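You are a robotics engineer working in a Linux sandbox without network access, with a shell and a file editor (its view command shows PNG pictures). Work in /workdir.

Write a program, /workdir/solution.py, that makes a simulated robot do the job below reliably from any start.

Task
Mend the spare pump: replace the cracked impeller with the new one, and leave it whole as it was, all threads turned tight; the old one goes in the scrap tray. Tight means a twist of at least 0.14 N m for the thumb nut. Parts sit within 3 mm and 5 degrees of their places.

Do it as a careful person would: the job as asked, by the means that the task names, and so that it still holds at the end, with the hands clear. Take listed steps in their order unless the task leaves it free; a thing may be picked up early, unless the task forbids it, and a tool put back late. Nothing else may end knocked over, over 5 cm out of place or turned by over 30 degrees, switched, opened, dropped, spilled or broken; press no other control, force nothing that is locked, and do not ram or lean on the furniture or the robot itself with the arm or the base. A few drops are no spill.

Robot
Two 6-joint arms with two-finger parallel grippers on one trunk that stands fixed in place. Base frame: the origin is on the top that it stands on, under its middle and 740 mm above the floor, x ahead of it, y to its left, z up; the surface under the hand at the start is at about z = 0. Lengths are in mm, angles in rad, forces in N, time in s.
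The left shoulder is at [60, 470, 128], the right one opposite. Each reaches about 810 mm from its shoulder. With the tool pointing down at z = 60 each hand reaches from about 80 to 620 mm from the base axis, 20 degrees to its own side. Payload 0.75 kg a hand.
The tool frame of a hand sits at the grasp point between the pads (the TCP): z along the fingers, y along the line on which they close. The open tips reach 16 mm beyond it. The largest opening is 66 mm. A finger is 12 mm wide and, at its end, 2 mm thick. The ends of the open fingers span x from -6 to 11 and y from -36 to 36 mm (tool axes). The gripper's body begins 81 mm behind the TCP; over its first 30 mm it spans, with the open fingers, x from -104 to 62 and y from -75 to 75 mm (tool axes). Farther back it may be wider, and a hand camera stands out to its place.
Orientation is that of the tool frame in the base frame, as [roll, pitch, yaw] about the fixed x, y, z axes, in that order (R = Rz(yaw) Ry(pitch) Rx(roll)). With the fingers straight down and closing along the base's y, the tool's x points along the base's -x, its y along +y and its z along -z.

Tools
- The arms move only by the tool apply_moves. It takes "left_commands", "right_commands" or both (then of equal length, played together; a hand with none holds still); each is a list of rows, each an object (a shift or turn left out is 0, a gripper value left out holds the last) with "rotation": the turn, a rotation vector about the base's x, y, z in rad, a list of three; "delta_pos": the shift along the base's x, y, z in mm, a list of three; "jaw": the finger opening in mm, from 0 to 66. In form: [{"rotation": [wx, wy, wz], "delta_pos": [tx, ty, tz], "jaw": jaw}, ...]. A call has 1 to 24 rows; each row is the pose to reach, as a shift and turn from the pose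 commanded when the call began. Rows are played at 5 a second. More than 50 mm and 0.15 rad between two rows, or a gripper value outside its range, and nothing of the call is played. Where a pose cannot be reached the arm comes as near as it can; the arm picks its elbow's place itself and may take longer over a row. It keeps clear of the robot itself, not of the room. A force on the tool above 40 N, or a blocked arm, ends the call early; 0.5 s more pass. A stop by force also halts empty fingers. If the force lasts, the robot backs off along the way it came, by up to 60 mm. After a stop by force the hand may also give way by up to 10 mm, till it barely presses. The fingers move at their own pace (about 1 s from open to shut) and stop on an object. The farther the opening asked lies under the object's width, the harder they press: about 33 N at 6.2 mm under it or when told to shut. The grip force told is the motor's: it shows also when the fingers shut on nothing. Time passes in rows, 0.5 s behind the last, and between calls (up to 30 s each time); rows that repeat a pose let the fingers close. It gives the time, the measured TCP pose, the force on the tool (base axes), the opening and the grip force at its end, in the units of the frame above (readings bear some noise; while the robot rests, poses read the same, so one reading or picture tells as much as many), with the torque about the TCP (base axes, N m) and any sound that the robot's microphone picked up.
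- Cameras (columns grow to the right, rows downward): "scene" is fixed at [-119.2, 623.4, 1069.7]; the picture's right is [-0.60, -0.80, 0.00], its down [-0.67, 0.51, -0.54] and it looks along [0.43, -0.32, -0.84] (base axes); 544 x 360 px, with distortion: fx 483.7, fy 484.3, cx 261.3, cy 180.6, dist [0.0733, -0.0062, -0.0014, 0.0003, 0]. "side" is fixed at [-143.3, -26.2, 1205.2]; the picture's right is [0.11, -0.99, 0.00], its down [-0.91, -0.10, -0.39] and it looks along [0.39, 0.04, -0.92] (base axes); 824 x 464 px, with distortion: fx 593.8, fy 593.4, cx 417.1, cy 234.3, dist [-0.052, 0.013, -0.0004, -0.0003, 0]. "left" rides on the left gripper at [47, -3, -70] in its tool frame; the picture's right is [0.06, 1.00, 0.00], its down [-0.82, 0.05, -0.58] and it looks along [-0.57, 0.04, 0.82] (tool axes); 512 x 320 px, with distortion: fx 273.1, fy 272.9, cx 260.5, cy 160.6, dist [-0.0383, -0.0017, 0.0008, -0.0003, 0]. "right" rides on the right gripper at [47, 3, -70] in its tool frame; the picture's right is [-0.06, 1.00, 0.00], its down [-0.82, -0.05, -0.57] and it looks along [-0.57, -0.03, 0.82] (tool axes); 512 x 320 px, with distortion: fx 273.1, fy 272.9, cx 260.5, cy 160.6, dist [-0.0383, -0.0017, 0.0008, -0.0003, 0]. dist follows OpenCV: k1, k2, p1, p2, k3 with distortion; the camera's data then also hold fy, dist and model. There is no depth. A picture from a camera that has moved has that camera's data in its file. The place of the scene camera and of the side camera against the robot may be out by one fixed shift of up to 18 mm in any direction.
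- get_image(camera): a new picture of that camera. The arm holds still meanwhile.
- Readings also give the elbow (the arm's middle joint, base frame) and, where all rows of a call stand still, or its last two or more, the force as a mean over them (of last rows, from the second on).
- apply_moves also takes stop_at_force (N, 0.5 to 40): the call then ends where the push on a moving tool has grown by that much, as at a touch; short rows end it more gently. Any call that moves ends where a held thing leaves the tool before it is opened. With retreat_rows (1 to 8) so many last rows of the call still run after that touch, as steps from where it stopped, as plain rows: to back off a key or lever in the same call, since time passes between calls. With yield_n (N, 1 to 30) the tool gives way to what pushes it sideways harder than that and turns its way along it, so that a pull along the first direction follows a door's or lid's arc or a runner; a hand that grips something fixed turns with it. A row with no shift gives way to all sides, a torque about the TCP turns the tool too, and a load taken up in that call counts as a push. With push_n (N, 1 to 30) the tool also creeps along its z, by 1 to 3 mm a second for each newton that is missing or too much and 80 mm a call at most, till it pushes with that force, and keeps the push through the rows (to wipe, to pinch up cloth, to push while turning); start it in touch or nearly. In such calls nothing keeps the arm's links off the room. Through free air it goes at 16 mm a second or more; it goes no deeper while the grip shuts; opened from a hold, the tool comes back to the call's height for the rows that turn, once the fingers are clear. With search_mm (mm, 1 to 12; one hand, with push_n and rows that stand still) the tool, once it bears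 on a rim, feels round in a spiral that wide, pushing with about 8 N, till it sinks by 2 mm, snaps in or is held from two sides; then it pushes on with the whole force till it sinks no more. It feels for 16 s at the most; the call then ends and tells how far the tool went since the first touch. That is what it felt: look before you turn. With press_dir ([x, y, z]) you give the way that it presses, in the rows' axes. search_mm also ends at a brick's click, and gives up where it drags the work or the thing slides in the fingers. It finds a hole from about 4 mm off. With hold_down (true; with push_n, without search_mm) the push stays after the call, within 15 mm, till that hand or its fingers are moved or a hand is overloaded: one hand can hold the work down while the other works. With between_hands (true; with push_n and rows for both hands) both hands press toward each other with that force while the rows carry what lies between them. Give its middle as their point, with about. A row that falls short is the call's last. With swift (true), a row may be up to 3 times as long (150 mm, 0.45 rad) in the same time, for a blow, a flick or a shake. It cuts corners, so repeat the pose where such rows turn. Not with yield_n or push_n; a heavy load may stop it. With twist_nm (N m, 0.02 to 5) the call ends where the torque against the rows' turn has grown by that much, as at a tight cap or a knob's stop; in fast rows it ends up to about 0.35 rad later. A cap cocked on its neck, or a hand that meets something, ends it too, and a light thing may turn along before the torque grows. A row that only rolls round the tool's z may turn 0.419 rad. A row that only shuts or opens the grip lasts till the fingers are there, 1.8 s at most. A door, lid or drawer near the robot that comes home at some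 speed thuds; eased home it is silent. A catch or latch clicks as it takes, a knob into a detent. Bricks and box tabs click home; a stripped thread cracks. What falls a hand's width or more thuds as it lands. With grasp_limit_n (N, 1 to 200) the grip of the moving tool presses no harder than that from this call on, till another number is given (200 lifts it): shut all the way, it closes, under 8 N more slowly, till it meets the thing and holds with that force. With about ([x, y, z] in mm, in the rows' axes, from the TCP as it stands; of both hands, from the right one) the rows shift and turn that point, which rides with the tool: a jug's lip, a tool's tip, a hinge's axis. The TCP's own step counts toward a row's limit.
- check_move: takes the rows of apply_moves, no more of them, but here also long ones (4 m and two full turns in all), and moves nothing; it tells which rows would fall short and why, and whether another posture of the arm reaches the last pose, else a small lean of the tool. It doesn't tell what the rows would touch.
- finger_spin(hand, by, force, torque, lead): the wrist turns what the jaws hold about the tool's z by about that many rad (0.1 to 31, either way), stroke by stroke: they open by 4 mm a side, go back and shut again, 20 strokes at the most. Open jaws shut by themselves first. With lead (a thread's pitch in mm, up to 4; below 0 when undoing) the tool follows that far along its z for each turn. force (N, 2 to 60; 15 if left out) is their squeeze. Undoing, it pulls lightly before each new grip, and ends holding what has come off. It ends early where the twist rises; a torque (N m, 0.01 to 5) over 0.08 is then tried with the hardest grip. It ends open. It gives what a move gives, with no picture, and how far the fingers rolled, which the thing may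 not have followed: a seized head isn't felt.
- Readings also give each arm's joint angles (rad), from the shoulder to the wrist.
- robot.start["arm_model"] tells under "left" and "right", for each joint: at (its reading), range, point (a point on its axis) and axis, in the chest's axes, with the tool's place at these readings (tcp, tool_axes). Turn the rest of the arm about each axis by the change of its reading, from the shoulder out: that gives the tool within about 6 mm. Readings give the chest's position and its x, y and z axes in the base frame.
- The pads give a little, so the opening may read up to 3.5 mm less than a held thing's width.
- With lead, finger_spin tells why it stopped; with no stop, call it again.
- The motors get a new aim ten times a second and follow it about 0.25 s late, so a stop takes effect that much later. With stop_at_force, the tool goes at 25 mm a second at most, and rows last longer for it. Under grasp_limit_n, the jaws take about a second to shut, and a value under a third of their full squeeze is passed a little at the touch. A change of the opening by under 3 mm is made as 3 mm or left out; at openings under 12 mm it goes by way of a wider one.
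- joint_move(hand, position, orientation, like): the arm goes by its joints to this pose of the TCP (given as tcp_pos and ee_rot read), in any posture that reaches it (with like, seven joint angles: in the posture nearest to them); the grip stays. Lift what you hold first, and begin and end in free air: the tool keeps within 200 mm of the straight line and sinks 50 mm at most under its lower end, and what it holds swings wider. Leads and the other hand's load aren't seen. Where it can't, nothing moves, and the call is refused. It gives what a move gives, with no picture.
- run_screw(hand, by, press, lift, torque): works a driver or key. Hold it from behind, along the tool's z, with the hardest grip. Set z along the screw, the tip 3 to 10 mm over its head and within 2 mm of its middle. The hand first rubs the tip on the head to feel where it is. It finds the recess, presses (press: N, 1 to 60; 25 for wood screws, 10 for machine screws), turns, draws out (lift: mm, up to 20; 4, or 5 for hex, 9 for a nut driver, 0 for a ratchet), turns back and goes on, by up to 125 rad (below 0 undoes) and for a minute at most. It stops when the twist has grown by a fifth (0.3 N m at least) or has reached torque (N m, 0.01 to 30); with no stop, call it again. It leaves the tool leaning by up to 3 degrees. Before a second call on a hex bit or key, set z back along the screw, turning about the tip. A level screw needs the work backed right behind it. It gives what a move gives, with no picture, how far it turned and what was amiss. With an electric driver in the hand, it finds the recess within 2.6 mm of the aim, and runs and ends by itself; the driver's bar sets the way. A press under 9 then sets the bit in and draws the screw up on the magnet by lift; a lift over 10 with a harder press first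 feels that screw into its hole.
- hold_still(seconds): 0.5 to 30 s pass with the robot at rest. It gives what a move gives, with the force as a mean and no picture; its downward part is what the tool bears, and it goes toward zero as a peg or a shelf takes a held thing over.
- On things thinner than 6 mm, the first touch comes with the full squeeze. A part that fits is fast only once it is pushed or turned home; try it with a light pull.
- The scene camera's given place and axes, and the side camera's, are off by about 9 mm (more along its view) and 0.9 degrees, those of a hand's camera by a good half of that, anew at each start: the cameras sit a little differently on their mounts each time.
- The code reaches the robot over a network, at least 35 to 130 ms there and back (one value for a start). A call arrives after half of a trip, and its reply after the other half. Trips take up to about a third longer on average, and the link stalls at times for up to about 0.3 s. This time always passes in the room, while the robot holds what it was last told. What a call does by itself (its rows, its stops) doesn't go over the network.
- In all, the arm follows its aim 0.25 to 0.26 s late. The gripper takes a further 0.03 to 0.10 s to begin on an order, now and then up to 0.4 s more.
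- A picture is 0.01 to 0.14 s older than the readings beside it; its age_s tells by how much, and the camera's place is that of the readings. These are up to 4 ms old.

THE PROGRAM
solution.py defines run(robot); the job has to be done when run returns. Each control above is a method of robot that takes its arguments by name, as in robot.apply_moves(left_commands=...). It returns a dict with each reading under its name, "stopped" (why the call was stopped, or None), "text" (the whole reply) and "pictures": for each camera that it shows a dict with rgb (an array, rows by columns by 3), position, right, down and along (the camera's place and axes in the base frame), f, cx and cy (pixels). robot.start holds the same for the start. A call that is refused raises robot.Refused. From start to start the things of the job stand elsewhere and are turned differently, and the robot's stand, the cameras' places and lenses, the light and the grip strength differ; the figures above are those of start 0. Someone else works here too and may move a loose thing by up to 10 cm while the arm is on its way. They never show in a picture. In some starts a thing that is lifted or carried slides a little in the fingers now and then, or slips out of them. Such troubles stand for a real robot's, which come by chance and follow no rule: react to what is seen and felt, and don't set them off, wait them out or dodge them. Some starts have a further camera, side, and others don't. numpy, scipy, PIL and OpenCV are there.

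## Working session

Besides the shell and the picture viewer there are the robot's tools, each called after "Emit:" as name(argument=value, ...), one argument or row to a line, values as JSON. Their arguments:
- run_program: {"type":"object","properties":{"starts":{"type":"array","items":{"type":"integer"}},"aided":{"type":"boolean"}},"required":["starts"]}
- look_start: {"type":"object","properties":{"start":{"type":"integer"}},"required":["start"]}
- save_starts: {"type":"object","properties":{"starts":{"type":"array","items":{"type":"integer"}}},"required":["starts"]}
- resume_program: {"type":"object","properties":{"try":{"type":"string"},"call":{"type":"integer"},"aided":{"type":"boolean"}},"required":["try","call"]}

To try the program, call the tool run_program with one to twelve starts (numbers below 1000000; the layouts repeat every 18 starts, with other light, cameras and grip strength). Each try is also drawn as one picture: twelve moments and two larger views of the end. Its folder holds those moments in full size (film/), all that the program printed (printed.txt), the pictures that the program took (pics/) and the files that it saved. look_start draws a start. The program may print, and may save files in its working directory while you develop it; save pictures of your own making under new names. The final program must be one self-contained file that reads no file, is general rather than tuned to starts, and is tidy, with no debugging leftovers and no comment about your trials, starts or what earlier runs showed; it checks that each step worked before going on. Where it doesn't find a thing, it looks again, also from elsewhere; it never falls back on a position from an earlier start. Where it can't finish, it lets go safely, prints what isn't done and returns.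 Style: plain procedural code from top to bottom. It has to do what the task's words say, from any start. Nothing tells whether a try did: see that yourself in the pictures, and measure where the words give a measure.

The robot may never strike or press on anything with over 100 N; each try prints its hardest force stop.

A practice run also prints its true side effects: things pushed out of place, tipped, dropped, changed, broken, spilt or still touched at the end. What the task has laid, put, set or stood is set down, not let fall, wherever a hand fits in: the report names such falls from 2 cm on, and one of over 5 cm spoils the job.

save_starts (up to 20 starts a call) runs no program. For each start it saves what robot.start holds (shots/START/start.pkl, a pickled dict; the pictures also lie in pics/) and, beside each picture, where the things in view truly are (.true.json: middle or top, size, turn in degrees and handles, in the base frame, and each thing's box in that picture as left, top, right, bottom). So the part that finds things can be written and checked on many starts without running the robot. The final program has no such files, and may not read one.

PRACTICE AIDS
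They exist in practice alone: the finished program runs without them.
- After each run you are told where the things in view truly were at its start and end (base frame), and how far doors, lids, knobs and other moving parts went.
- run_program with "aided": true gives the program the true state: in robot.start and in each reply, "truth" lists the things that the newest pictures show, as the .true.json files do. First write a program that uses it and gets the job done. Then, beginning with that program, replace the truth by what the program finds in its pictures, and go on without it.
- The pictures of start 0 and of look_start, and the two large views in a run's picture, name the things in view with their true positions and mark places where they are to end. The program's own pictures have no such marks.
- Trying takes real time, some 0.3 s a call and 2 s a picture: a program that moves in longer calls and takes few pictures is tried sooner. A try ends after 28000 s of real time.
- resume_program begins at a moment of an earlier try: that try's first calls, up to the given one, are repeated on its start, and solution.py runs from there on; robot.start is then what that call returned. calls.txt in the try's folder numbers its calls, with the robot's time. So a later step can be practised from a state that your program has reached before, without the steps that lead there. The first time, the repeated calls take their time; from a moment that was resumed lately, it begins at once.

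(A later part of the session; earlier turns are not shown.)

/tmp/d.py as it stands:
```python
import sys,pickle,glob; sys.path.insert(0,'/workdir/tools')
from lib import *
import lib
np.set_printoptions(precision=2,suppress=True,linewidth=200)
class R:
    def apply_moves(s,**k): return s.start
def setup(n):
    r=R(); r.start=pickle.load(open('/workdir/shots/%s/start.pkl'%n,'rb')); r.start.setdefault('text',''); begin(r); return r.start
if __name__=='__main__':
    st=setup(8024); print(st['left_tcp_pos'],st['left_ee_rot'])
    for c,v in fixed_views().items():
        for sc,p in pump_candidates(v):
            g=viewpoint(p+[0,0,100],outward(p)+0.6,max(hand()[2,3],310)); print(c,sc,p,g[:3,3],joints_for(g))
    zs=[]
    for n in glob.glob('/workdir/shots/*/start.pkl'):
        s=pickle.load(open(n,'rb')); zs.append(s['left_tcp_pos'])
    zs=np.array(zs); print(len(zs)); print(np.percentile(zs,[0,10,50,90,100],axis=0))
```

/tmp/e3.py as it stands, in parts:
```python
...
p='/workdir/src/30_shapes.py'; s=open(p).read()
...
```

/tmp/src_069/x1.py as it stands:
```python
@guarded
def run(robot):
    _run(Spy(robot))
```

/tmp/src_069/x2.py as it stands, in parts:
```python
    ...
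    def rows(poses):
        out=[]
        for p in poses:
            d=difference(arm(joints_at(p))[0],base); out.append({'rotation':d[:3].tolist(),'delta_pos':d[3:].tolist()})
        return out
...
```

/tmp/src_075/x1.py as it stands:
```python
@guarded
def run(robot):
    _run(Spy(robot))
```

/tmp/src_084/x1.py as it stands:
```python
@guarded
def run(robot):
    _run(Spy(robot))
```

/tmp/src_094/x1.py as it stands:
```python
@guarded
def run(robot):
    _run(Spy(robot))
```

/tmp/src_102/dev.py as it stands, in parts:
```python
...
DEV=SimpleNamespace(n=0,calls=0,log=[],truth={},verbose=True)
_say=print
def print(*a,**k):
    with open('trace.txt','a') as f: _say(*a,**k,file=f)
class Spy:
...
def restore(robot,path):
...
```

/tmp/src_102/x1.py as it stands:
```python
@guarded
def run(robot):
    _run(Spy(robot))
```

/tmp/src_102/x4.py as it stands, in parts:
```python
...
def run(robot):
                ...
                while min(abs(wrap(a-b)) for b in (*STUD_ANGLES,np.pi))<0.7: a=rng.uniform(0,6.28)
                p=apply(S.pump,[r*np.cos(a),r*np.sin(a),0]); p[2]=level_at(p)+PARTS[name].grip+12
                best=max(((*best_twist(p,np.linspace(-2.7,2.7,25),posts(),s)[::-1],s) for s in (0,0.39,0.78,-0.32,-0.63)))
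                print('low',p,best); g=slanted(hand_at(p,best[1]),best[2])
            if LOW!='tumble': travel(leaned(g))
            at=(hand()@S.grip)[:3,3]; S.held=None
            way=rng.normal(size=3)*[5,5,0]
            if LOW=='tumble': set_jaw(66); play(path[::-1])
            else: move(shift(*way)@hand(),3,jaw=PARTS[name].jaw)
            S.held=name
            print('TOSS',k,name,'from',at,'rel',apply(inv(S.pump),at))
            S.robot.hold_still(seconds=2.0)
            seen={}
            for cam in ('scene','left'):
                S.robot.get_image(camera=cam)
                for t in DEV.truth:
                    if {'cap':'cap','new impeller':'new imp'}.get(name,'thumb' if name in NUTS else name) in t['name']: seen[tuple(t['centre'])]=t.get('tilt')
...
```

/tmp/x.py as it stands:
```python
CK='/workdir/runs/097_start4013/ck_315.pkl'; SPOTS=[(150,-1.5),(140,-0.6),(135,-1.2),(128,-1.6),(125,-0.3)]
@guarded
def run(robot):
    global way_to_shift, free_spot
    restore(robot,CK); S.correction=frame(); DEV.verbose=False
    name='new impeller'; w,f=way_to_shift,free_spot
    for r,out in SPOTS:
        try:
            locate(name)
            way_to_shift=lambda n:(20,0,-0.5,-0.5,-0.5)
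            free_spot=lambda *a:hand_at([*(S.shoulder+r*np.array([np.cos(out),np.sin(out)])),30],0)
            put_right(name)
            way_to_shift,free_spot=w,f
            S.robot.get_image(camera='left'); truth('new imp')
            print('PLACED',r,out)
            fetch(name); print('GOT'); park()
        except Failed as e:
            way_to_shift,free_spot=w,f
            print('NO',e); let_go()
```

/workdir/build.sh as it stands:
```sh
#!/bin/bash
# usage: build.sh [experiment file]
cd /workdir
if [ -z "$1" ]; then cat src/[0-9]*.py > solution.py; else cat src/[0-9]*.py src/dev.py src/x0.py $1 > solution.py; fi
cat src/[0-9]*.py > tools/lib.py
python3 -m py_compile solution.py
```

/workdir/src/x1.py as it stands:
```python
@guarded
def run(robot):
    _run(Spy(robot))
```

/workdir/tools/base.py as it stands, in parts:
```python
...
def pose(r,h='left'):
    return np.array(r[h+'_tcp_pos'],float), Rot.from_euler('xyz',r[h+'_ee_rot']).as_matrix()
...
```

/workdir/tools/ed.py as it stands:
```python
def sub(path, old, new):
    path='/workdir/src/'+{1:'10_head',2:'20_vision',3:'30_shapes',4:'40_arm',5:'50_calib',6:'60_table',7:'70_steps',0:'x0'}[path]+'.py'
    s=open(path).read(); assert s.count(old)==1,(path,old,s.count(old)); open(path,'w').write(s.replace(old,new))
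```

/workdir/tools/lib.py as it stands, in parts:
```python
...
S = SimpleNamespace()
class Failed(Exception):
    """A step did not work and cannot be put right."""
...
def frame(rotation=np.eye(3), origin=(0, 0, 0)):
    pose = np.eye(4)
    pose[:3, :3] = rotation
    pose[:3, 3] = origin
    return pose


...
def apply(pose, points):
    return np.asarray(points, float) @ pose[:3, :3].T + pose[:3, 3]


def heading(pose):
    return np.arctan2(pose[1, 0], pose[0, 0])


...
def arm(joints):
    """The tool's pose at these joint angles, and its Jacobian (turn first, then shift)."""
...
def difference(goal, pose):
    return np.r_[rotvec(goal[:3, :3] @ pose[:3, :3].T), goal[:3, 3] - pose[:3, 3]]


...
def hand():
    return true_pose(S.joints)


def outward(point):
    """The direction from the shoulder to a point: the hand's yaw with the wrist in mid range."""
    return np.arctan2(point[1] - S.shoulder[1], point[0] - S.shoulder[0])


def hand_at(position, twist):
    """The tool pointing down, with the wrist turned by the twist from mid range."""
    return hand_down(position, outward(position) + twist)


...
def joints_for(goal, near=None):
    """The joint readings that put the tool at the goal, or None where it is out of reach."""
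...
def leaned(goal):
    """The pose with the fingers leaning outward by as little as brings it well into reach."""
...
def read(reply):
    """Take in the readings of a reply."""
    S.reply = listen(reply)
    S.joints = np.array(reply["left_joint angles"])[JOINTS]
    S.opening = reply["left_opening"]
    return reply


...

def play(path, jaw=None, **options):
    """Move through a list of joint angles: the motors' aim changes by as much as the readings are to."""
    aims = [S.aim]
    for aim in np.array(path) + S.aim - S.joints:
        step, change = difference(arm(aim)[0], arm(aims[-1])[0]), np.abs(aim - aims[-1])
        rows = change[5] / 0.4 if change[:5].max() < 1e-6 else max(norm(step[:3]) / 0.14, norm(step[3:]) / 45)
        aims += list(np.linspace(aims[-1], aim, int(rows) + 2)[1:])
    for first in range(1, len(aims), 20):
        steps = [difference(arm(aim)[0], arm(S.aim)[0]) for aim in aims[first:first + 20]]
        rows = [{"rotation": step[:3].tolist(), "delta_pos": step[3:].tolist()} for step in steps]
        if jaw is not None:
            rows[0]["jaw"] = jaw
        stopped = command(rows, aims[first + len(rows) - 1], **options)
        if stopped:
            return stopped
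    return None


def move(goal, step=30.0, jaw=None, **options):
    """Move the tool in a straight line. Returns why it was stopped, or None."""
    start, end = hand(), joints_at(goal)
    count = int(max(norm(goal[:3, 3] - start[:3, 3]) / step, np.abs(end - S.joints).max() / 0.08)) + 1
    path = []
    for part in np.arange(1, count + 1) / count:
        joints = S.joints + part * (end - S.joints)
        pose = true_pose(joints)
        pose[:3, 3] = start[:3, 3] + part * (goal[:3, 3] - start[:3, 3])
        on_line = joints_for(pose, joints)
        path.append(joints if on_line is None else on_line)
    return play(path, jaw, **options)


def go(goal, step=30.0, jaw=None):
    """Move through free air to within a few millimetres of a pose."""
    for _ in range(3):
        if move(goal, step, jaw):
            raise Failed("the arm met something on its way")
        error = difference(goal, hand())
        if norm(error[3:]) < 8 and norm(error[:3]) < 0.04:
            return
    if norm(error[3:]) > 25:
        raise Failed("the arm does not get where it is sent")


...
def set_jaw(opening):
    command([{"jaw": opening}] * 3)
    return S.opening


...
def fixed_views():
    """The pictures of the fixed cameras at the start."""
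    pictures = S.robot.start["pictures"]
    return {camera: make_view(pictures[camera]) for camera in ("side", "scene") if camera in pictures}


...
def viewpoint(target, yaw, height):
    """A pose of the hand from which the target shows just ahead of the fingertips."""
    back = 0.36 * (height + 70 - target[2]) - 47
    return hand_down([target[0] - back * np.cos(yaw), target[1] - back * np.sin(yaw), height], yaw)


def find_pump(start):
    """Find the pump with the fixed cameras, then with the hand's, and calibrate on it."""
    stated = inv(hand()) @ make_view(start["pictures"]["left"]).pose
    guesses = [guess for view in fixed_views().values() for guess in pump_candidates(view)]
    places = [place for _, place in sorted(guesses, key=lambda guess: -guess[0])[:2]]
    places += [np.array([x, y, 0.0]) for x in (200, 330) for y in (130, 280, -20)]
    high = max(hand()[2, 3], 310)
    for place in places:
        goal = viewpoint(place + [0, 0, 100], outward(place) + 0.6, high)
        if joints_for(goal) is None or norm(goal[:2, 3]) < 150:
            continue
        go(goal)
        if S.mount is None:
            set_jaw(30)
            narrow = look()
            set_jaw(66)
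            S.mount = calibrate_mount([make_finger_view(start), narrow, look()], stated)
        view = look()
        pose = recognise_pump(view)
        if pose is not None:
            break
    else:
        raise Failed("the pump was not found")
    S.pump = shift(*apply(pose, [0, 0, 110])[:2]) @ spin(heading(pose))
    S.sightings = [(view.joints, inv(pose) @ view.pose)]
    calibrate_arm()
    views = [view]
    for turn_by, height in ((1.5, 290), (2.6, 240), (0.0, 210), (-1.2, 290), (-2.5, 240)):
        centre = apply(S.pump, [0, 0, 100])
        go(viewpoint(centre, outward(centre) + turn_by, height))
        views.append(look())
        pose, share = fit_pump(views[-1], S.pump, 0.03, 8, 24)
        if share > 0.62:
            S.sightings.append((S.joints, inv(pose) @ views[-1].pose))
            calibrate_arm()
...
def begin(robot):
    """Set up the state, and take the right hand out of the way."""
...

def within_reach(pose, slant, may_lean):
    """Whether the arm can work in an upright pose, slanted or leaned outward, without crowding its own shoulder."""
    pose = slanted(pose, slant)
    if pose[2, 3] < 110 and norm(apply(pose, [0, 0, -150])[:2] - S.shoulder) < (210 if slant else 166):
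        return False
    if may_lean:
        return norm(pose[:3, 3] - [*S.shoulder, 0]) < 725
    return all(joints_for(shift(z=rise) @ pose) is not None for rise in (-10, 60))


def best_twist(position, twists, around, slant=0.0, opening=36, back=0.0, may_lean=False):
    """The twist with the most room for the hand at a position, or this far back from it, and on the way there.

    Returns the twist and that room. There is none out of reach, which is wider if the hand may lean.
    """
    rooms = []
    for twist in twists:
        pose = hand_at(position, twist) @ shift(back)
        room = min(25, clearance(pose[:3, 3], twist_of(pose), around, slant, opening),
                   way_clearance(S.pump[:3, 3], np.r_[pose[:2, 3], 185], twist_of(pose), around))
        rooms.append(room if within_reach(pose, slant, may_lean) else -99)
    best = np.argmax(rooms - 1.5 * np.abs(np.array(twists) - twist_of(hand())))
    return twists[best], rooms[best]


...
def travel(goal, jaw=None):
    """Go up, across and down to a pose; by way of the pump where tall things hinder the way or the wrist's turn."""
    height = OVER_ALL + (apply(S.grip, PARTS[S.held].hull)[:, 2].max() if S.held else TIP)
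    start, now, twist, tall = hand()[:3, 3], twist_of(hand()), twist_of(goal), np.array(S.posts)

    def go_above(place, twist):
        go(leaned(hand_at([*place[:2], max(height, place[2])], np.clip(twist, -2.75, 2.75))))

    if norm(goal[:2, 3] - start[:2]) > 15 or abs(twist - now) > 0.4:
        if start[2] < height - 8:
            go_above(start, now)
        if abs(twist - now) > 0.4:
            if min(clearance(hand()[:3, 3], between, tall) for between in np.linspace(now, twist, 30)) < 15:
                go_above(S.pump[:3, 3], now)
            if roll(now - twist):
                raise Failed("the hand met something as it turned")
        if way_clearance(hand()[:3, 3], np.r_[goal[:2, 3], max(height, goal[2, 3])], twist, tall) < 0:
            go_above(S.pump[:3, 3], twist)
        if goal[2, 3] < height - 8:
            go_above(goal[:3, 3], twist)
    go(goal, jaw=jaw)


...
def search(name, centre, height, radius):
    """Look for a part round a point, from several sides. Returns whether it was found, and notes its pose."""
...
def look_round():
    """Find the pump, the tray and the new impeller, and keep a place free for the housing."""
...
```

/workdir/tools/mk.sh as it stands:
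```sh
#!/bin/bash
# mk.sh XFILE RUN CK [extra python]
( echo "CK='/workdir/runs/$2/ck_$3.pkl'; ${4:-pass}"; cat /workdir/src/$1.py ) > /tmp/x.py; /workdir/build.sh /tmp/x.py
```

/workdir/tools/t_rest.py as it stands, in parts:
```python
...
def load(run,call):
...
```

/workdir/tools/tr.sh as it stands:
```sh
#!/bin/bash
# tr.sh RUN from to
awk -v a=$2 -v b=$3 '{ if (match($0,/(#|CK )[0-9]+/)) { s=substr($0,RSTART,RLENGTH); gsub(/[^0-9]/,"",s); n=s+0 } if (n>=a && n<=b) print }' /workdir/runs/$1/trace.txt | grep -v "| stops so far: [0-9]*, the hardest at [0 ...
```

```bash
cd /workdir/tools && cat > /tmp/e.py <<'EOF'
from ed import sub
sub(5,'''    high = max(hand()[2, 3], 310)
    for place in places:
        goal = viewpoint(place + [0, 0, 100], outward(place) + 0.6, high)
        if joints_for(goal) is None or norm(goal[:2, 3]) < 150:
            continue
        go(goal)
''','''    for index, place in enumerate(places):
        goal = viewpoint(place + [0, 0, 100], outward(place) + (0.6, -0.3)[index % 2], 310)
        goal[0, 3] = max(goal[0, 3], 120)
        if not 190 < norm(goal[:2, 3] - S.shoulder) < 560:
            continue
        go(leaned(goal))
''')
sub(5,'''        if pose is not None:
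            break
    else:
        raise Failed("the pump was not found")
''','''        if pose is not None:
            break
        # What looks like the pump at the edge of this picture is looked at next.
        places[index + 1:index + 1] = [hint for _, hint in pump_candidates(view)
                                       if norm(hint - places[:index + 1], axis=1).min() > 50]
    else:
        raise Failed("the pump was not found")
''')
EOF
PYTHONPATH=. python3 /tmp/e.py; cd ..; cat > src/x10.py <<'EOF'
_pc=pump_candidates
def pump_candidates(view):
    if BLIND and view.rgb.shape[1]!=512: return []
    r=_pc(view); print('   cands',[(round(float(s),2),p[:2].tolist()) for s,p in r]); return r
@guarded
def run(robot):
    begin(Spy(robot)); look_round(); print('FOUND',S.pump[:2,3],np.degrees(heading(S.pump)),len(S.sightings),'tray',S.tray[:2,3],'imp',S.places['new impeller'][:2,3],'calls',DEV.calls)
    _say('FOUND',S.pump[:2,3].round(),len(S.sightings),DEV.calls)
EOF
( echo "BLIND=False"; cat src/x10.py ) > /tmp/x.py; ./build.sh /tmp/x.py; tools/tr.sh 103_start8018 325 356 200
```

```text
 #328 fit_resting new impeller share 0.00 [233.59 281.93 0. ] moved [0. 0. 0.] tilt 0 yaw 45.0
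 #331 t567 roll(2.29,) hand [ 23.85 158.64 187.3 ] lean [0.12 0.44] yaw-49.6 F [0.1, 1.1, -2.0] Tz 0.02 jaw 66.0 lead [ 4. -3.8 3.7]
 #337 hinted_places yellow [[196.0, 332.0]]
 #338 t574 roll(-2.29,) hand [-253.14 115.73 237.52] lean [-0.43 -0.02] yaw19.0 F [-0.9, -3.3, 2.4] Tz 0.01 jaw 66.0 lead [2.6 0.3 1.9]
 likely new impeller [array([186.08, 342.6 ])]
 #343 fit_resting new impeller share 0.97 [187.16 343.46 0.03] moved [1.08 0.87 0. ] tilt 0 yaw 104.7
 #346 t591 roll(1.28,) hand [-24.59 222.43 186.71] lean [ 0.2 -0.21] yaw10.7 F [-1.8, 0.1, -1.9] Tz 0.01 jaw 66.0 lead [ 3.6 -2.6 1.9]
 #348 apply_moves | left hand out of reach, approached as far as the arm can: row 7 (row 7: the arm would meet the robot's body; short by 9.0 mm and 0.0 rad)
 #348 FAILED the arm met something on its way <- see_through push_on fetch travel go
CK 348 == let_go 
CK 351 == push_on new impeller 
 #355 fit_resting new impeller share 0.99 [185.58 344.75 -0.04] moved [-1.57 1.28 0. ] tilt 0 yaw 104.6
```

Emit:
save_starts(
  starts=[10001,10002,10003,10004,10005,10006,10007,10008,10009,10010,10011,10012,10013,10014,10015,10016,10017,10018,10019,10020],
)

```text
shots/10001: start.pkl, pics/000_scene.true.json, pics/000_right.true.json, pics/000_left.true.json, pics/000_side.true.json
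shots/10002: start.pkl, pics/000_scene.true.json, pics/000_right.true.json, pics/000_left.true.json, pics/000_side.true.json
shots/10003: start.pkl, pics/000_scene.true.json, pics/000_right.true.json, pics/000_left.true.json, pics/000_side.true.json
shots/10004: start.pkl, pics/000_scene.true.json, pics/000_right.true.json, pics/000_left.true.json, pics/000_side.true.json
shots/10005: start.pkl, pics/000_scene.true.json, pics/000_right.true.json, pics/000_left.true.json, pics/000_side.true.json
shots/10006: start.pkl, pics/000_scene.true.json, pics/000_right.true.json, pics/000_left.true.json, pics/000_side.true.json
shots/10007: start.pkl, pics/000_scene.true.json, pics/000_right.true.json, pics/000_left.true.json, pics/000_side.true.json
shots/10008: start.pkl, pics/000_scene.true.json, pics/000_right.true.json, pics/000_left.true.json, pics/000_side.true.json
shots/10009: start.pkl, pics/000_scene.true.json, pics/000_right.true.json, pics/000_left.true.json, pics/000_side.true.json
shots/10010: start.pkl, pics/000_scene.true.json, pics/000_right.true.json, pics/000_left.true.json, pics/000_side.true.json
shots/10011: start.pkl, pics/000_scene.true.json, pics/000_right.true.json, pics/000_left.true.json, pics/000_side.true.json
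shots/10012: start.pkl, pics/000_scene.true.json, pics/000_right.true.json, pics/000_left.true.json, pics/000_side.true.json
shots/10013: start.pkl, pics/000_scene.true.json, pics/000_right.true.json, pics/000_left.true.json, pics/000_side.true.json
shots/10014: start.pkl, pics/000_scene.true.json, pics/000_right.true.json, pics/000_left.true.json, pics/000_side.true.json
shots/10015: start.pkl, pics/000_scene.true.json, pics/000_right.true.json, pics/000_left.true.json, pics/000_side.true.json
shots/10016: start.pkl, pics/000_scene.true.json, pics/000_right.true.json, pics/000_left.true.json, pics/000_side.true.json
shots/10017: start.pkl, pics/000_scene.true.json, pics/000_right.true.json, pics/000_left.true.json, pics/000_side.true.json
shots/10018: start.pkl, pics/000_scene.true.json, pics/000_right.true.json, pics/000_left.true.json, pics/000_side.true.json
shots/10019: start.pkl, pics/000_scene.true.json, pics/000_right.true.json, pics/000_left.true.json, pics/000_side.true.json
shots/10020: start.pkl, pics/000_scene.true.json, pics/000_right.true.json, pics/000_left.true.json, pics/000_side.true.json
```

Emit:
run_program(
  starts=[8024,8026,8042,8044],
)

```text
start 8024: the program ran to its end; ended at 40 s after 20 calls; force stops 0; side effects: none; picture: runs/106_start8024/film.png
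truly, at the start (base frame, mm): new impeller middle [305.0, 16.0, 11.0], turned -29.0 degrees; pump housing middle [145.0, 50.0, 117.0], turned -90.0 degrees; shaft cap middle [150.0, 50.0, 114.0], turned -90.0 degrees; thumb nut middle [198.0, 50.0, 132.0], turned -90.0 degrees; thumb nut middle [130.0, 94.0, 132.0], turned -90.0 degrees; thumb nut middle [130.0, 6.0, 132.0], turned -90.0 degrees; scrap top [135.0, -170.0, 4.0], turned -90.0 degrees; scrap tray middle [135.0, -170.0, 14.0], turned -90.0 degrees; leaflet middle [390.0, 364.0, 133.0], turned -96.0 degrees
truly, at the end (base frame, mm): new impeller middle [305.0, 16.0, 11.0], turned -29.0 degrees; pump housing middle [145.0, 50.0, 117.0], turned -90.0 degrees; shaft cap middle [150.0, 50.0, 114.0], turned -90.0 degrees; thumb nut middle [198.0, 50.0, 132.0], turned -90.0 degrees; thumb nut middle [130.0, 94.0, 132.0], turned -90.0 degrees; thumb nut middle [130.0, 6.0, 132.0], turned -90.0 degrees; cracked impeller middle [150.0, 50.0, 96.0], turned -90.0 degrees; scrap top [135.0, -170.0, 4.0], turned -90.0 degrees; scrap tray middle [135.0, -170.0, 14.0], turned -90.0 degrees; leaflet middle [390.0, 364.0, 133.0], turned -96.0 degrees
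FOUND [146.  50.] 6 20

start 8026: the program ran to its end; ended at 40 s after 20 calls; force stops 0; side effects: none; picture: runs/106_start8026/film.png
truly, at the start (base frame, mm): new impeller middle [122.0, 274.0, 11.0], turned -85.0 degrees; pump housing middle [145.0, 0.0, 117.0], turned -90.0 degrees; thumb nut middle [198.0, 0.0, 132.0], turned -90.0 degrees; thumb nut middle [130.0, 44.0, 132.0], turned -90.0 degrees; thumb nut middle [130.0, -44.0, 132.0], turned -90.0 degrees; scrap top [135.0, -220.0, 4.0], turned -90.0 degrees; leaflet middle [433.0, 344.0, 133.0], turned -98.0 degrees; scrap tray middle [135.0, -220.0, 14.0], turned -90.0 degrees
truly, at the end (base frame, mm): new impeller middle [122.0, 274.0, 11.0], turned -85.0 degrees; pump housing middle [145.0, 0.0, 117.0], turned -90.0 degrees; shaft cap middle [150.0, 0.0, 114.0], turned -90.0 degrees; thumb nut middle [198.0, 0.0, 132.0], turned -90.0 degrees; thumb nut middle [130.0, 44.0, 132.0], turned -90.0 degrees; thumb nut middle [130.0, -44.0, 132.0], turned -90.0 degrees; cracked impeller middle [150.0, 0.0, 96.0], turned -90.0 degrees; scrap top [135.0, -220.0, 4.0], turned -90.0 degrees; scrap tray middle [135.0, -220.0, 14.0], turned -90.0 degrees
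FOUND [153.   3.] 6 20

start 8042: the program ran to its end; ended at 41 s after 20 calls; force stops 0; side effects: none; picture: runs/106_start8042/film.png
truly, at the start (base frame, mm): new impeller middle [305.0, 16.0, 11.0], turned -29.0 degrees; pump housing middle [145.0, 50.0, 117.0], turned -90.0 degrees; shaft cap middle [150.0, 50.0, 114.0], turned -90.0 degrees; thumb nut middle [198.0, 50.0, 132.0], turned -90.0 degrees; thumb nut middle [130.0, 94.0, 132.0], turned -90.0 degrees; thumb nut middle [130.0, 6.0, 132.0], turned -90.0 degrees; scrap top [135.0, -170.0, 4.0], turned -90.0 degrees; scrap tray middle [135.0, -170.0, 14.0], turned -90.0 degrees; leaflet middle [390.0, 364.0, 133.0], turned -96.0 degrees
truly, at the end (base frame, mm): new impeller middle [305.0, 16.0, 11.0], turned -29.0 degrees; pump housing middle [145.0, 50.0, 117.0], turned -90.0 degrees; shaft cap middle [150.0, 50.0, 114.0], turned -90.0 degrees; thumb nut middle [198.0, 50.0, 132.0], turned -90.0 degrees; thumb nut middle [130.0, 94.0, 132.0], turned -90.0 degrees; thumb nut middle [130.0, 6.0, 132.0], turned -90.0 degrees; cracked impeller middle [150.0, 50.0, 96.0], turned -90.0 degrees; scrap top [135.0, -170.0, 4.0], turned -90.0 degrees; scrap tray middle [135.0, -170.0, 14.0], turned -90.0 degrees; leaflet middle [390.0, 364.0, 133.0], turned -96.0 degrees
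FOUND [146.  50.] 6 20

start 8044: the program ran to its end; ended at 39 s after 20 calls; force stops 0; side effects: none; picture: runs/106_start8044/film.png
truly, at the start (base frame, mm): new impeller middle [122.0, 274.0, 11.0], turned -85.0 degrees; pump housing middle [145.0, 0.0, 117.0], turned -90.0 degrees; thumb nut middle [198.0, 0.0, 132.0], turned -90.0 degrees; thumb nut middle [130.0, 44.0, 132.0], turned -90.0 degrees; thumb nut middle [130.0, -44.0, 132.0], turned -90.0 degrees; scrap top [135.0, -220.0, 4.0], turned -90.0 degrees; leaflet middle [433.0, 344.0, 133.0], turned -98.0 degrees; scrap tray middle [135.0, -220.0, 14.0], turned -90.0 degrees
truly, at the end (base frame, mm): new impeller middle [122.0, 274.0, 11.0], turned -85.0 degrees; pump housing middle [145.0, 0.0, 117.0], turned -90.0 degrees; shaft cap middle [150.0, 0.0, 114.0], turned -90.0 degrees; thumb nut middle [198.0, 0.0, 132.0], turned -90.0 degrees; thumb nut middle [130.0, 44.0, 132.0], turned -90.0 degrees; thumb nut middle [130.0, -44.0, 132.0], turned -90.0 degrees; cracked impeller middle [150.0, 0.0, 96.0], turned -90.0 degrees; scrap top [135.0, -220.0, 4.0], turned -90.0 degrees; scrap tray middle [135.0, -220.0, 14.0], turned -90.0 degrees
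FOUND [152.   2.] 6 20
```

```bash
cd /workdir && cat > /tmp/d2.py <<'EOF'
exec(open('/tmp/d.py').read().split("if __name__")[0])
import json
for n in range(10001,10021):
    st=setup(n); true=None
    for f in glob.glob('/workdir/shots/%d/pics/*.true.json'%n):
        d=json.load(open(f)); d=d if isinstance(d,list) else d.get('things',d)
        for t in d:
            if 'housing' in t['name']: true=np.array(t['centre'][:2])+[5,0]
    print(n,true,*[(c,[(round(float(s),2),int(norm(p[:2]-true))) for s,p in pump_candidates(v)]) for c,v in fixed_views().items()])
EOF
python3 /tmp/d2.py
cat > src/x9.py <<'EOF'
import re
@guarded
def run(robot):
    restore(robot,CK); S.correction=frame(); DEV.verbose=False
    for twist in (-2.25,-1.57,-0.9,0,0.9,1.57,2.25):
      travel(hand_at([200,250,200],twist))
      for jaw in (30,66):
        set_jaw(jaw); now=arm(S.aim)[0]
        line='twist %5.2f jaw %d'%(twist,jaw)
        for z in (22,50,90):
          line+=' | z%d'%z
          for out in (-1.9,-1.57,-1.2,-0.785,-0.4,0):
            u=np.array([np.cos(out),np.sin(out)])
            radii=[];rows=[]; 
            for r in [240,220]+list(np.arange(205,100,-5)):
                j=joints_for(hand_at([*(S.shoulder+r*u),z],twist))
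                if j is None: continue
                radii.append(r)
                d=difference(arm(j)[0],now); rows.append({"rotation":d[:3].tolist(),"delta_pos":d[3:].tolist()})
            rep=robot.check_move(left_commands=rows)
            m=re.search(r'row (\d+)',rep['text'])
            line+=' %s'%(radii[int(m.group(1))-1] if m else '  -')
        print(line)
EOF
tools/mk.sh x9 097_start4013 315
```

```text
10001 [250. 200.] ('side', [(0.49, 2)]) ('scene', [(0.73, 15), (0.26, 272)])
10002 [150. 150.] ('side', [(0.69, 17), (0.34, 567)]) ('scene', [(0.72, 18), (0.26, 647)])
10003 [150. 150.] ('side', [(0.62, 6)]) ('scene', [(0.71, 8)])
10004 [150.  50.] ('side', [(0.36, 11), (0.26, 234)]) ('scene', [(0.62, 10), (0.28, 434), (0.26, 464)])
10005 [150. 150.] ('side', [(0.62, 18), (0.34, 545)]) ('scene', [(0.6, 60), (0.24, 480), (0.23, 172)])
10006 [150.   0.] ('side', [(0.57, 17), (0.27, 588)]) ('scene', [(0.65, 22), (0.23, 511)])
10007 [150. 150.] ('side', [(0.47, 6)]) ('scene', [(0.82, 22), (0.23, 513)])
10008 [250. 200.] ('side', [(0.49, 14), (0.24, 322)]) ('scene', [(0.69, 40), (0.24, 227)])
10009 [150. 150.] ('side', [(0.5, 26), (0.21, 206)]) ('scene', [(0.7, 39), (0.37, 387), (0.22, 461)])
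10010 [200. 100.] ('side', [(0.65, 24)]) ('scene', [(0.76, 33), (0.22, 476)])
10011 [250. 200.] ('side', [(0.38, 8)]) ('scene', [(0.42, 30)])
10012 [250. 150.] ('side', [(0.63, 11), (0.22, 330)]) ('scene', [(0.69, 18), (0.27, 279)])
10013 [150. 150.] ('side', [(0.65, 10)]) ('scene', [(0.66, 39)])
10014 [200. 100.] ('side', [(0.56, 20), (0.34, 614), (0.23, 595)]) ('scene', [(0.59, 0)])
10015 [250. 150.] ('side', [(0.54, 17), (0.23, 331)]) ('scene', [(0.68, 30)])
10016 [200. 100.] ('side', [(0.38, 22)]) ('scene', [(0.66, 16)])
10017 [200.  50.] ('side', [(0.59, 18), (0.23, 438), (0.21, 548)]) ('scene', [(0.73, 14), (0.28, 521)])
10018 [250. 150.] ('side', [(0.64, 10), (0.27, 349)]) ('scene', [(0.75, 14)])
10019 [250. 200.] ('side', [(0.23, 454), (0.2, 175)]) ('scene', [(0.54, 20), (0.22, 327), (0.22, 246)])
10020 [150. 150.] ('side', [(0.52, 18), (0.37, 522), (0.24, 529)]) ('scene', [(0.71, 24)])
```

Emit:
resume_program(
  try="097_start4013",
  call=315,
)

```text
start 4013: the program ran to its end; ended at 609 s after 280 calls; force stops 0; side effects: none; picture: runs/107_start4013/film.png
truly, at the start (base frame, mm): new impeller middle [153.0, 279.0, 11.0], turned -108.0 degrees; pump housing middle [145.0, 150.0, 117.0], turned -90.0 degrees; thumb nut middle [198.0, 150.0, 132.0], turned -90.0 degrees; thumb nut middle [130.0, 194.0, 132.0], turned -90.0 degrees; thumb nut middle [130.0, 106.0, 132.0], turned -90.0 degrees; scrap top [135.0, -70.0, 4.0], turned -90.0 degrees; leaflet middle [385.0, 322.0, 133.0], turned -95.0 degrees
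truly, at the end (base frame, mm): new impeller middle [153.0, 279.0, 11.0], turned -108.0 degrees; pump housing middle [283.0, 21.0, 34.0], turned -79.0 degrees; shaft cap middle [237.0, 357.0, 6.0], turned 105.0 degrees; thumb nut middle [12.0, 149.0, 8.0], turned 136.0 degrees; thumb nut middle [23.0, 233.0, 8.0], turned 30.0 degrees; thumb nut middle [225.0, 284.0, 8.0], turned -45.0 degrees; cracked impeller middle [126.0, -47.0, 15.0], turned -69.0 degrees; scrap top [135.0, -70.0, 4.0], turned -90.0 degrees; leaflet middle [385.0, 322.0, 133.0], turned -95.0 degrees; scrap tray middle [135.0, -70.0, 14.0], turned -90.0 degrees
```

```bash
cd /workdir && grep twist runs/107_start4013/trace.txt | cut -c1-220
```

```text
twist -2.25 jaw 30 | z22 160 150 150 160 160 155 | z50 150 145 145 155 150 150 | z90 130 120 120 130 125 125
twist -2.25 jaw 66 | z22 170 160 170 175 170 170 | z50 160 150 160 165 160 160 | z90 140 125 135 140 135 140
twist -1.57 jaw 30 | z22 155 150 145 155 155 150 | z50 150 145 140 150 150 145 | z90 130 125 120 130 130 125
twist -1.57 jaw 66 | z22 170 165 165 175 175 165 | z50 170 165 160 165 170 160 | z90 150 145 140 150 150 145
twist -0.90 jaw 30 | z22 160 155 150 160 160 155 | z50 155 150 140 150 150 145 | z90 135 130 120 135 135 125
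twist -0.90 jaw 66 | z22 175 170 160 175 180 170 | z50 165 165 155 165 165 160 | z90 150 145 135 145 150 140
twist  0.00 jaw 30 | z22 135 135 130 140 140 135 | z50 130 125 120 130 130 125 | z90 120 120 115 120 125 115
twist  0.00 jaw 66 | z22 130 135 130 130 135 135 | z50 120 125 120 120 125 125 | z90 115 120 115 115 120 115
twist  0.90 jaw 30 | z22 160 150 150 160 160 155 | z50 150 145 145 150 150 145 | z90 130 125 120 135 130 130
twist  0.90 jaw 66 | z22 170 160 170 175 170 170 | z50 160 150 160 165 155 160 | z90 145 135 140 145 140 140
twist  1.57 jaw 30 | z22 155 150 145 155 155 150 | z50 150 145 140 150 150 145 | z90 130 125 120 130 130 125
twist  1.57 jaw 66 | z22 170 165 165 175 175 165 | z50 170 165 160 165 170 160 | z90 150 145 140 150 150 145
twist  2.25 jaw 30 | z22 160 155 150 160 160 150 | z50 155 150 140 150 155 145 | z90 130 125 115 130 130 120
twist  2.25 jaw 66 | z22 175 170 160 175 175 165 | z50 165 165 155 165 170 160 | z90 145 140 130 140 145 135
```

```bash
cd /workdir && grep -n "jaw" src/[4-7]*.py | grep -v "set_jaw\|\.jaw)" ; cd tools && cat > /tmp/e.py <<'EOF'
from ed import sub
sub(6,'''def within_reach(pose, slant, may_lean):''','''def within_reach(pose, slant, opening, may_lean):''')
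sub(6,'''    if pose[2, 3] < 110 and norm(apply(pose, [0, 0, -150])[:2] - S.shoulder) < (210 if slant else 166):''',
'''    if pose[2, 3] < 130 and norm(apply(pose, [0, 0, -150])[:2] - S.shoulder) < (192 if slant else 148) + opening / 2:''')
sub(6,'''within_reach(pose, slant, may_lean) else -99''','''within_reach(pose, slant, opening, may_lean) else -99''')
sub(7,'''    go(goal, jaw=jaw)
''','''    if jaw is not None and abs(jaw - S.opening) > 1.5:
        set_jaw(jaw)
    go(goal)
''')
sub(4,'def play(path, jaw=None, **options):','def play(path, **options):')
sub(4,'''        if jaw is not None:
            rows[0]["jaw"] = jaw
''','')
sub(4,'def move(goal, step=30.0, jaw=None, **options):','def move(goal, step=30.0, **options):')
sub(4,'play(path, jaw, **options)','play(path, **options)')
sub(4,'def go(goal, step=30.0, jaw=None):','def go(goal, step=30.0):')
sub(4,'move(goal, step, jaw)','move(goal, step)')
EOF
PYTHONPATH=. python3 /tmp/e.py; cd ..; grep -n "jaw" src/[4-7]*.py; sed -i 's/else: move(shift(\*way)@hand(),3,jaw=PARTS\[name\].jaw)/else: d=difference(shift(*way)@hand(),hand()); command([{"delta_pos":(way*k\/3).tolist(),"jaw":PARTS[name].jaw} for k in (1,2,3)]); S.aim=S.joints+SAG/' src/x4.py; ( echo "BLIND=True"; cat src/x10.py ) > /tmp/x.py; ./build.sh /tmp/x.py
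```

```text
src/40_arm.py:120:def play(path, jaw=None, **options):
src/40_arm.py:130:        if jaw is not None:
src/40_arm.py:131:            rows[0]["jaw"] = jaw
src/40_arm.py:138:def move(goal, step=30.0, jaw=None, **options):
src/40_arm.py:149:    return play(path, jaw, **options)
src/40_arm.py:152:def go(goal, step=30.0, jaw=None):
src/40_arm.py:155:        if move(goal, step, jaw):
src/40_arm.py:223:    command([{"jaw": opening}] * 3)
src/70_steps.py:5:def travel(goal, jaw=None):
src/70_steps.py:25:    go(goal, jaw=jaw)
src/40_arm.py:220:def set_jaw(opening):
src/40_arm.py:221:    command([{"jaw": opening}] * 3)
src/50_calib.py:149:            set_jaw(30)
src/50_calib.py:151:            set_jaw(66)
src/70_steps.py:5:def travel(goal, jaw=None):
src/70_steps.py:25:    if jaw is not None and abs(jaw - S.opening) > 1.5:
src/70_steps.py:26:        set_jaw(jaw)
src/70_steps.py:37:    S.width = set_jaw(0)
src/70_steps.py:43:    set_jaw(np.clip(S.width + 8, PARTS[name].jaw, 66.0))
src/70_steps.py:265:        travel(leaned(hand_at(position, twist) @ shift(back)), 66 if gap > 50 else item.jaw)
src/70_steps.py:386:    S.width = set_jaw(0)
src/70_steps.py:413:        travel(over(name, pose, twist, 12), PARTS[name].jaw)
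src/70_steps.py:524:        travel(over(name, pose, twist, 10), PARTS[name].jaw)
```

Emit:
run_program(
  starts=[8024,8026,8010,8019],
)

```text
start 8024: the program ran to its end; ended at 47 s after 22 calls; force stops 0; side effects: none; picture: runs/108_start8024/film.png
truly, at the start (base frame, mm): new impeller middle [305.0, 16.0, 11.0], turned -29.0 degrees; pump housing middle [145.0, 50.0, 117.0], turned -90.0 degrees; shaft cap middle [150.0, 50.0, 114.0], turned -90.0 degrees; thumb nut middle [198.0, 50.0, 132.0], turned -90.0 degrees; thumb nut middle [130.0, 94.0, 132.0], turned -90.0 degrees; thumb nut middle [130.0, 6.0, 132.0], turned -90.0 degrees; scrap top [135.0, -170.0, 4.0], turned -90.0 degrees; scrap tray middle [135.0, -170.0, 14.0], turned -90.0 degrees; leaflet middle [390.0, 364.0, 133.0], turned -96.0 degrees
truly, at the end (base frame, mm): new impeller middle [305.0, 16.0, 11.0], turned -29.0 degrees; pump housing middle [145.0, 50.0, 117.0], turned -90.0 degrees; shaft cap middle [150.0, 50.0, 114.0], turned -90.0 degrees; thumb nut middle [198.0, 50.0, 132.0], turned -90.0 degrees; thumb nut middle [130.0, 94.0, 132.0], turned -90.0 degrees; thumb nut middle [130.0, 6.0, 132.0], turned -90.0 degrees; cracked impeller middle [150.0, 50.0, 96.0], turned -90.0 degrees; scrap top [135.0, -170.0, 4.0], turned -90.0 degrees; scrap tray middle [135.0, -170.0, 14.0], turned -90.0 degrees; leaflet middle [390.0, 364.0, 133.0], turned -96.0 degrees
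FOUND [146.  50.] 6 22

start 8026: the program ran to its end; ended at 38 s after 20 calls; force stops 0; side effects: none; picture: runs/108_start8026/film.png
truly, at the start (base frame, mm): new impeller middle [122.0, 274.0, 11.0], turned -85.0 degrees; pump housing middle [145.0, 0.0, 117.0], turned -90.0 degrees; thumb nut middle [198.0, 0.0, 132.0], turned -90.0 degrees; thumb nut middle [130.0, 44.0, 132.0], turned -90.0 degrees; thumb nut middle [130.0, -44.0, 132.0], turned -90.0 degrees; scrap top [135.0, -220.0, 4.0], turned -90.0 degrees; leaflet middle [433.0, 344.0, 133.0], turned -98.0 degrees; scrap tray middle [135.0, -220.0, 14.0], turned -90.0 degrees
truly, at the end (base frame, mm): new impeller middle [122.0, 274.0, 11.0], turned -85.0 degrees; pump housing middle [145.0, 0.0, 117.0], turned -90.0 degrees; shaft cap middle [150.0, 0.0, 114.0], turned -90.0 degrees; thumb nut middle [198.0, 0.0, 132.0], turned -90.0 degrees; thumb nut middle [130.0, 44.0, 132.0], turned -90.0 degrees; thumb nut middle [130.0, -44.0, 132.0], turned -90.0 degrees; cracked impeller middle [150.0, 0.0, 96.0], turned -90.0 degrees; scrap top [135.0, -220.0, 4.0], turned -90.0 degrees; scrap tray middle [135.0, -220.0, 14.0], turned -90.0 degrees
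FOUND [152.   2.] 6 20

start 8010: the program ran to its end; ended at 34 s after 17 calls; force stops 0; side effects: none; picture: runs/108_start8010/film.png
truly, at the start (base frame, mm): new impeller middle [397.0, 198.0, 11.0], turned -115.0 degrees; pump housing middle [245.0, 200.0, 117.0], turned -90.0 degrees; thumb nut middle [298.0, 200.0, 132.0], turned -90.0 degrees; thumb nut middle [230.0, 244.0, 132.0], turned -90.0 degrees; thumb nut middle [230.0, 156.0, 132.0], turned -90.0 degrees; scrap top [259.0, 66.0, 4.0], turned 178.0 degrees; leaflet middle [554.0, 503.0, 133.0], turned -94.0 degrees
truly, at the end (base frame, mm): new impeller middle [397.0, 198.0, 11.0], turned -115.0 degrees; pump housing middle [245.0, 200.0, 117.0], turned -90.0 degrees; shaft cap middle [250.0, 200.0, 114.0], turned -90.0 degrees; thumb nut middle [298.0, 200.0, 132.0], turned -90.0 degrees; thumb nut middle [230.0, 244.0, 132.0], turned -90.0 degrees; thumb nut middle [230.0, 156.0, 132.0], turned -90.0 degrees; cracked impeller middle [250.0, 200.0, 96.0], turned -90.0 degrees; scrap top [259.0, 66.0, 4.0], turned 178.0 degrees; scrap tray middle [259.0, 66.0, 14.0], turned 178.0 degrees; leaflet middle [554.0, 503.0, 133.0], turned -94.0 degrees
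FOUND [242. 188.] 6 17

start 8019: the program ran to its end; ended at 38 s after 20 calls; force stops 0; side effects: none; picture: runs/108_start8019/film.png
truly, at the start (base frame, mm): new impeller middle [345.0, 28.0, 11.0], turned 47.0 degrees; pump housing middle [195.0, 50.0, 117.0], turned -90.0 degrees; shaft cap middle [200.0, 50.0, 114.0], turned -90.0 degrees; thumb nut middle [248.0, 50.0, 132.0], turned -90.0 degrees; thumb nut middle [180.0, 94.0, 132.0], turned -90.0 degrees; thumb nut middle [180.0, 6.0, 132.0], turned -90.0 degrees; scrap top [185.0, -170.0, 4.0], turned -90.0 degrees; scrap tray middle [185.0, -170.0, 14.0], turned -90.0 degrees; leaflet middle [419.0, 428.0, 133.0], turned -82.0 degrees
truly, at the end (base frame, mm): new impeller middle [345.0, 28.0, 11.0], turned 47.0 degrees; pump housing middle [195.0, 50.0, 117.0], turned -90.0 degrees; shaft cap middle [200.0, 50.0, 114.0], turned -90.0 degrees; thumb nut middle [248.0, 50.0, 132.0], turned -90.0 degrees; thumb nut middle [180.0, 94.0, 132.0], turned -90.0 degrees; thumb nut middle [180.0, 6.0, 132.0], turned -90.0 degrees; cracked impeller middle [200.0, 50.0, 96.0], turned -90.0 degrees; scrap top [185.0, -170.0, 4.0], turned -90.0 degrees; scrap tray middle [185.0, -170.0, 14.0], turned -90.0 degrees
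FOUND [190.  46.] 6 20
```

```bash
cd /workdir && ./build.sh src/x1.py && rm -rf /tmp/src_109 && cp -r src /tmp/src_109 && awk 'length>120' src/[0-9]*.py | wc -l
```

```text
0
```

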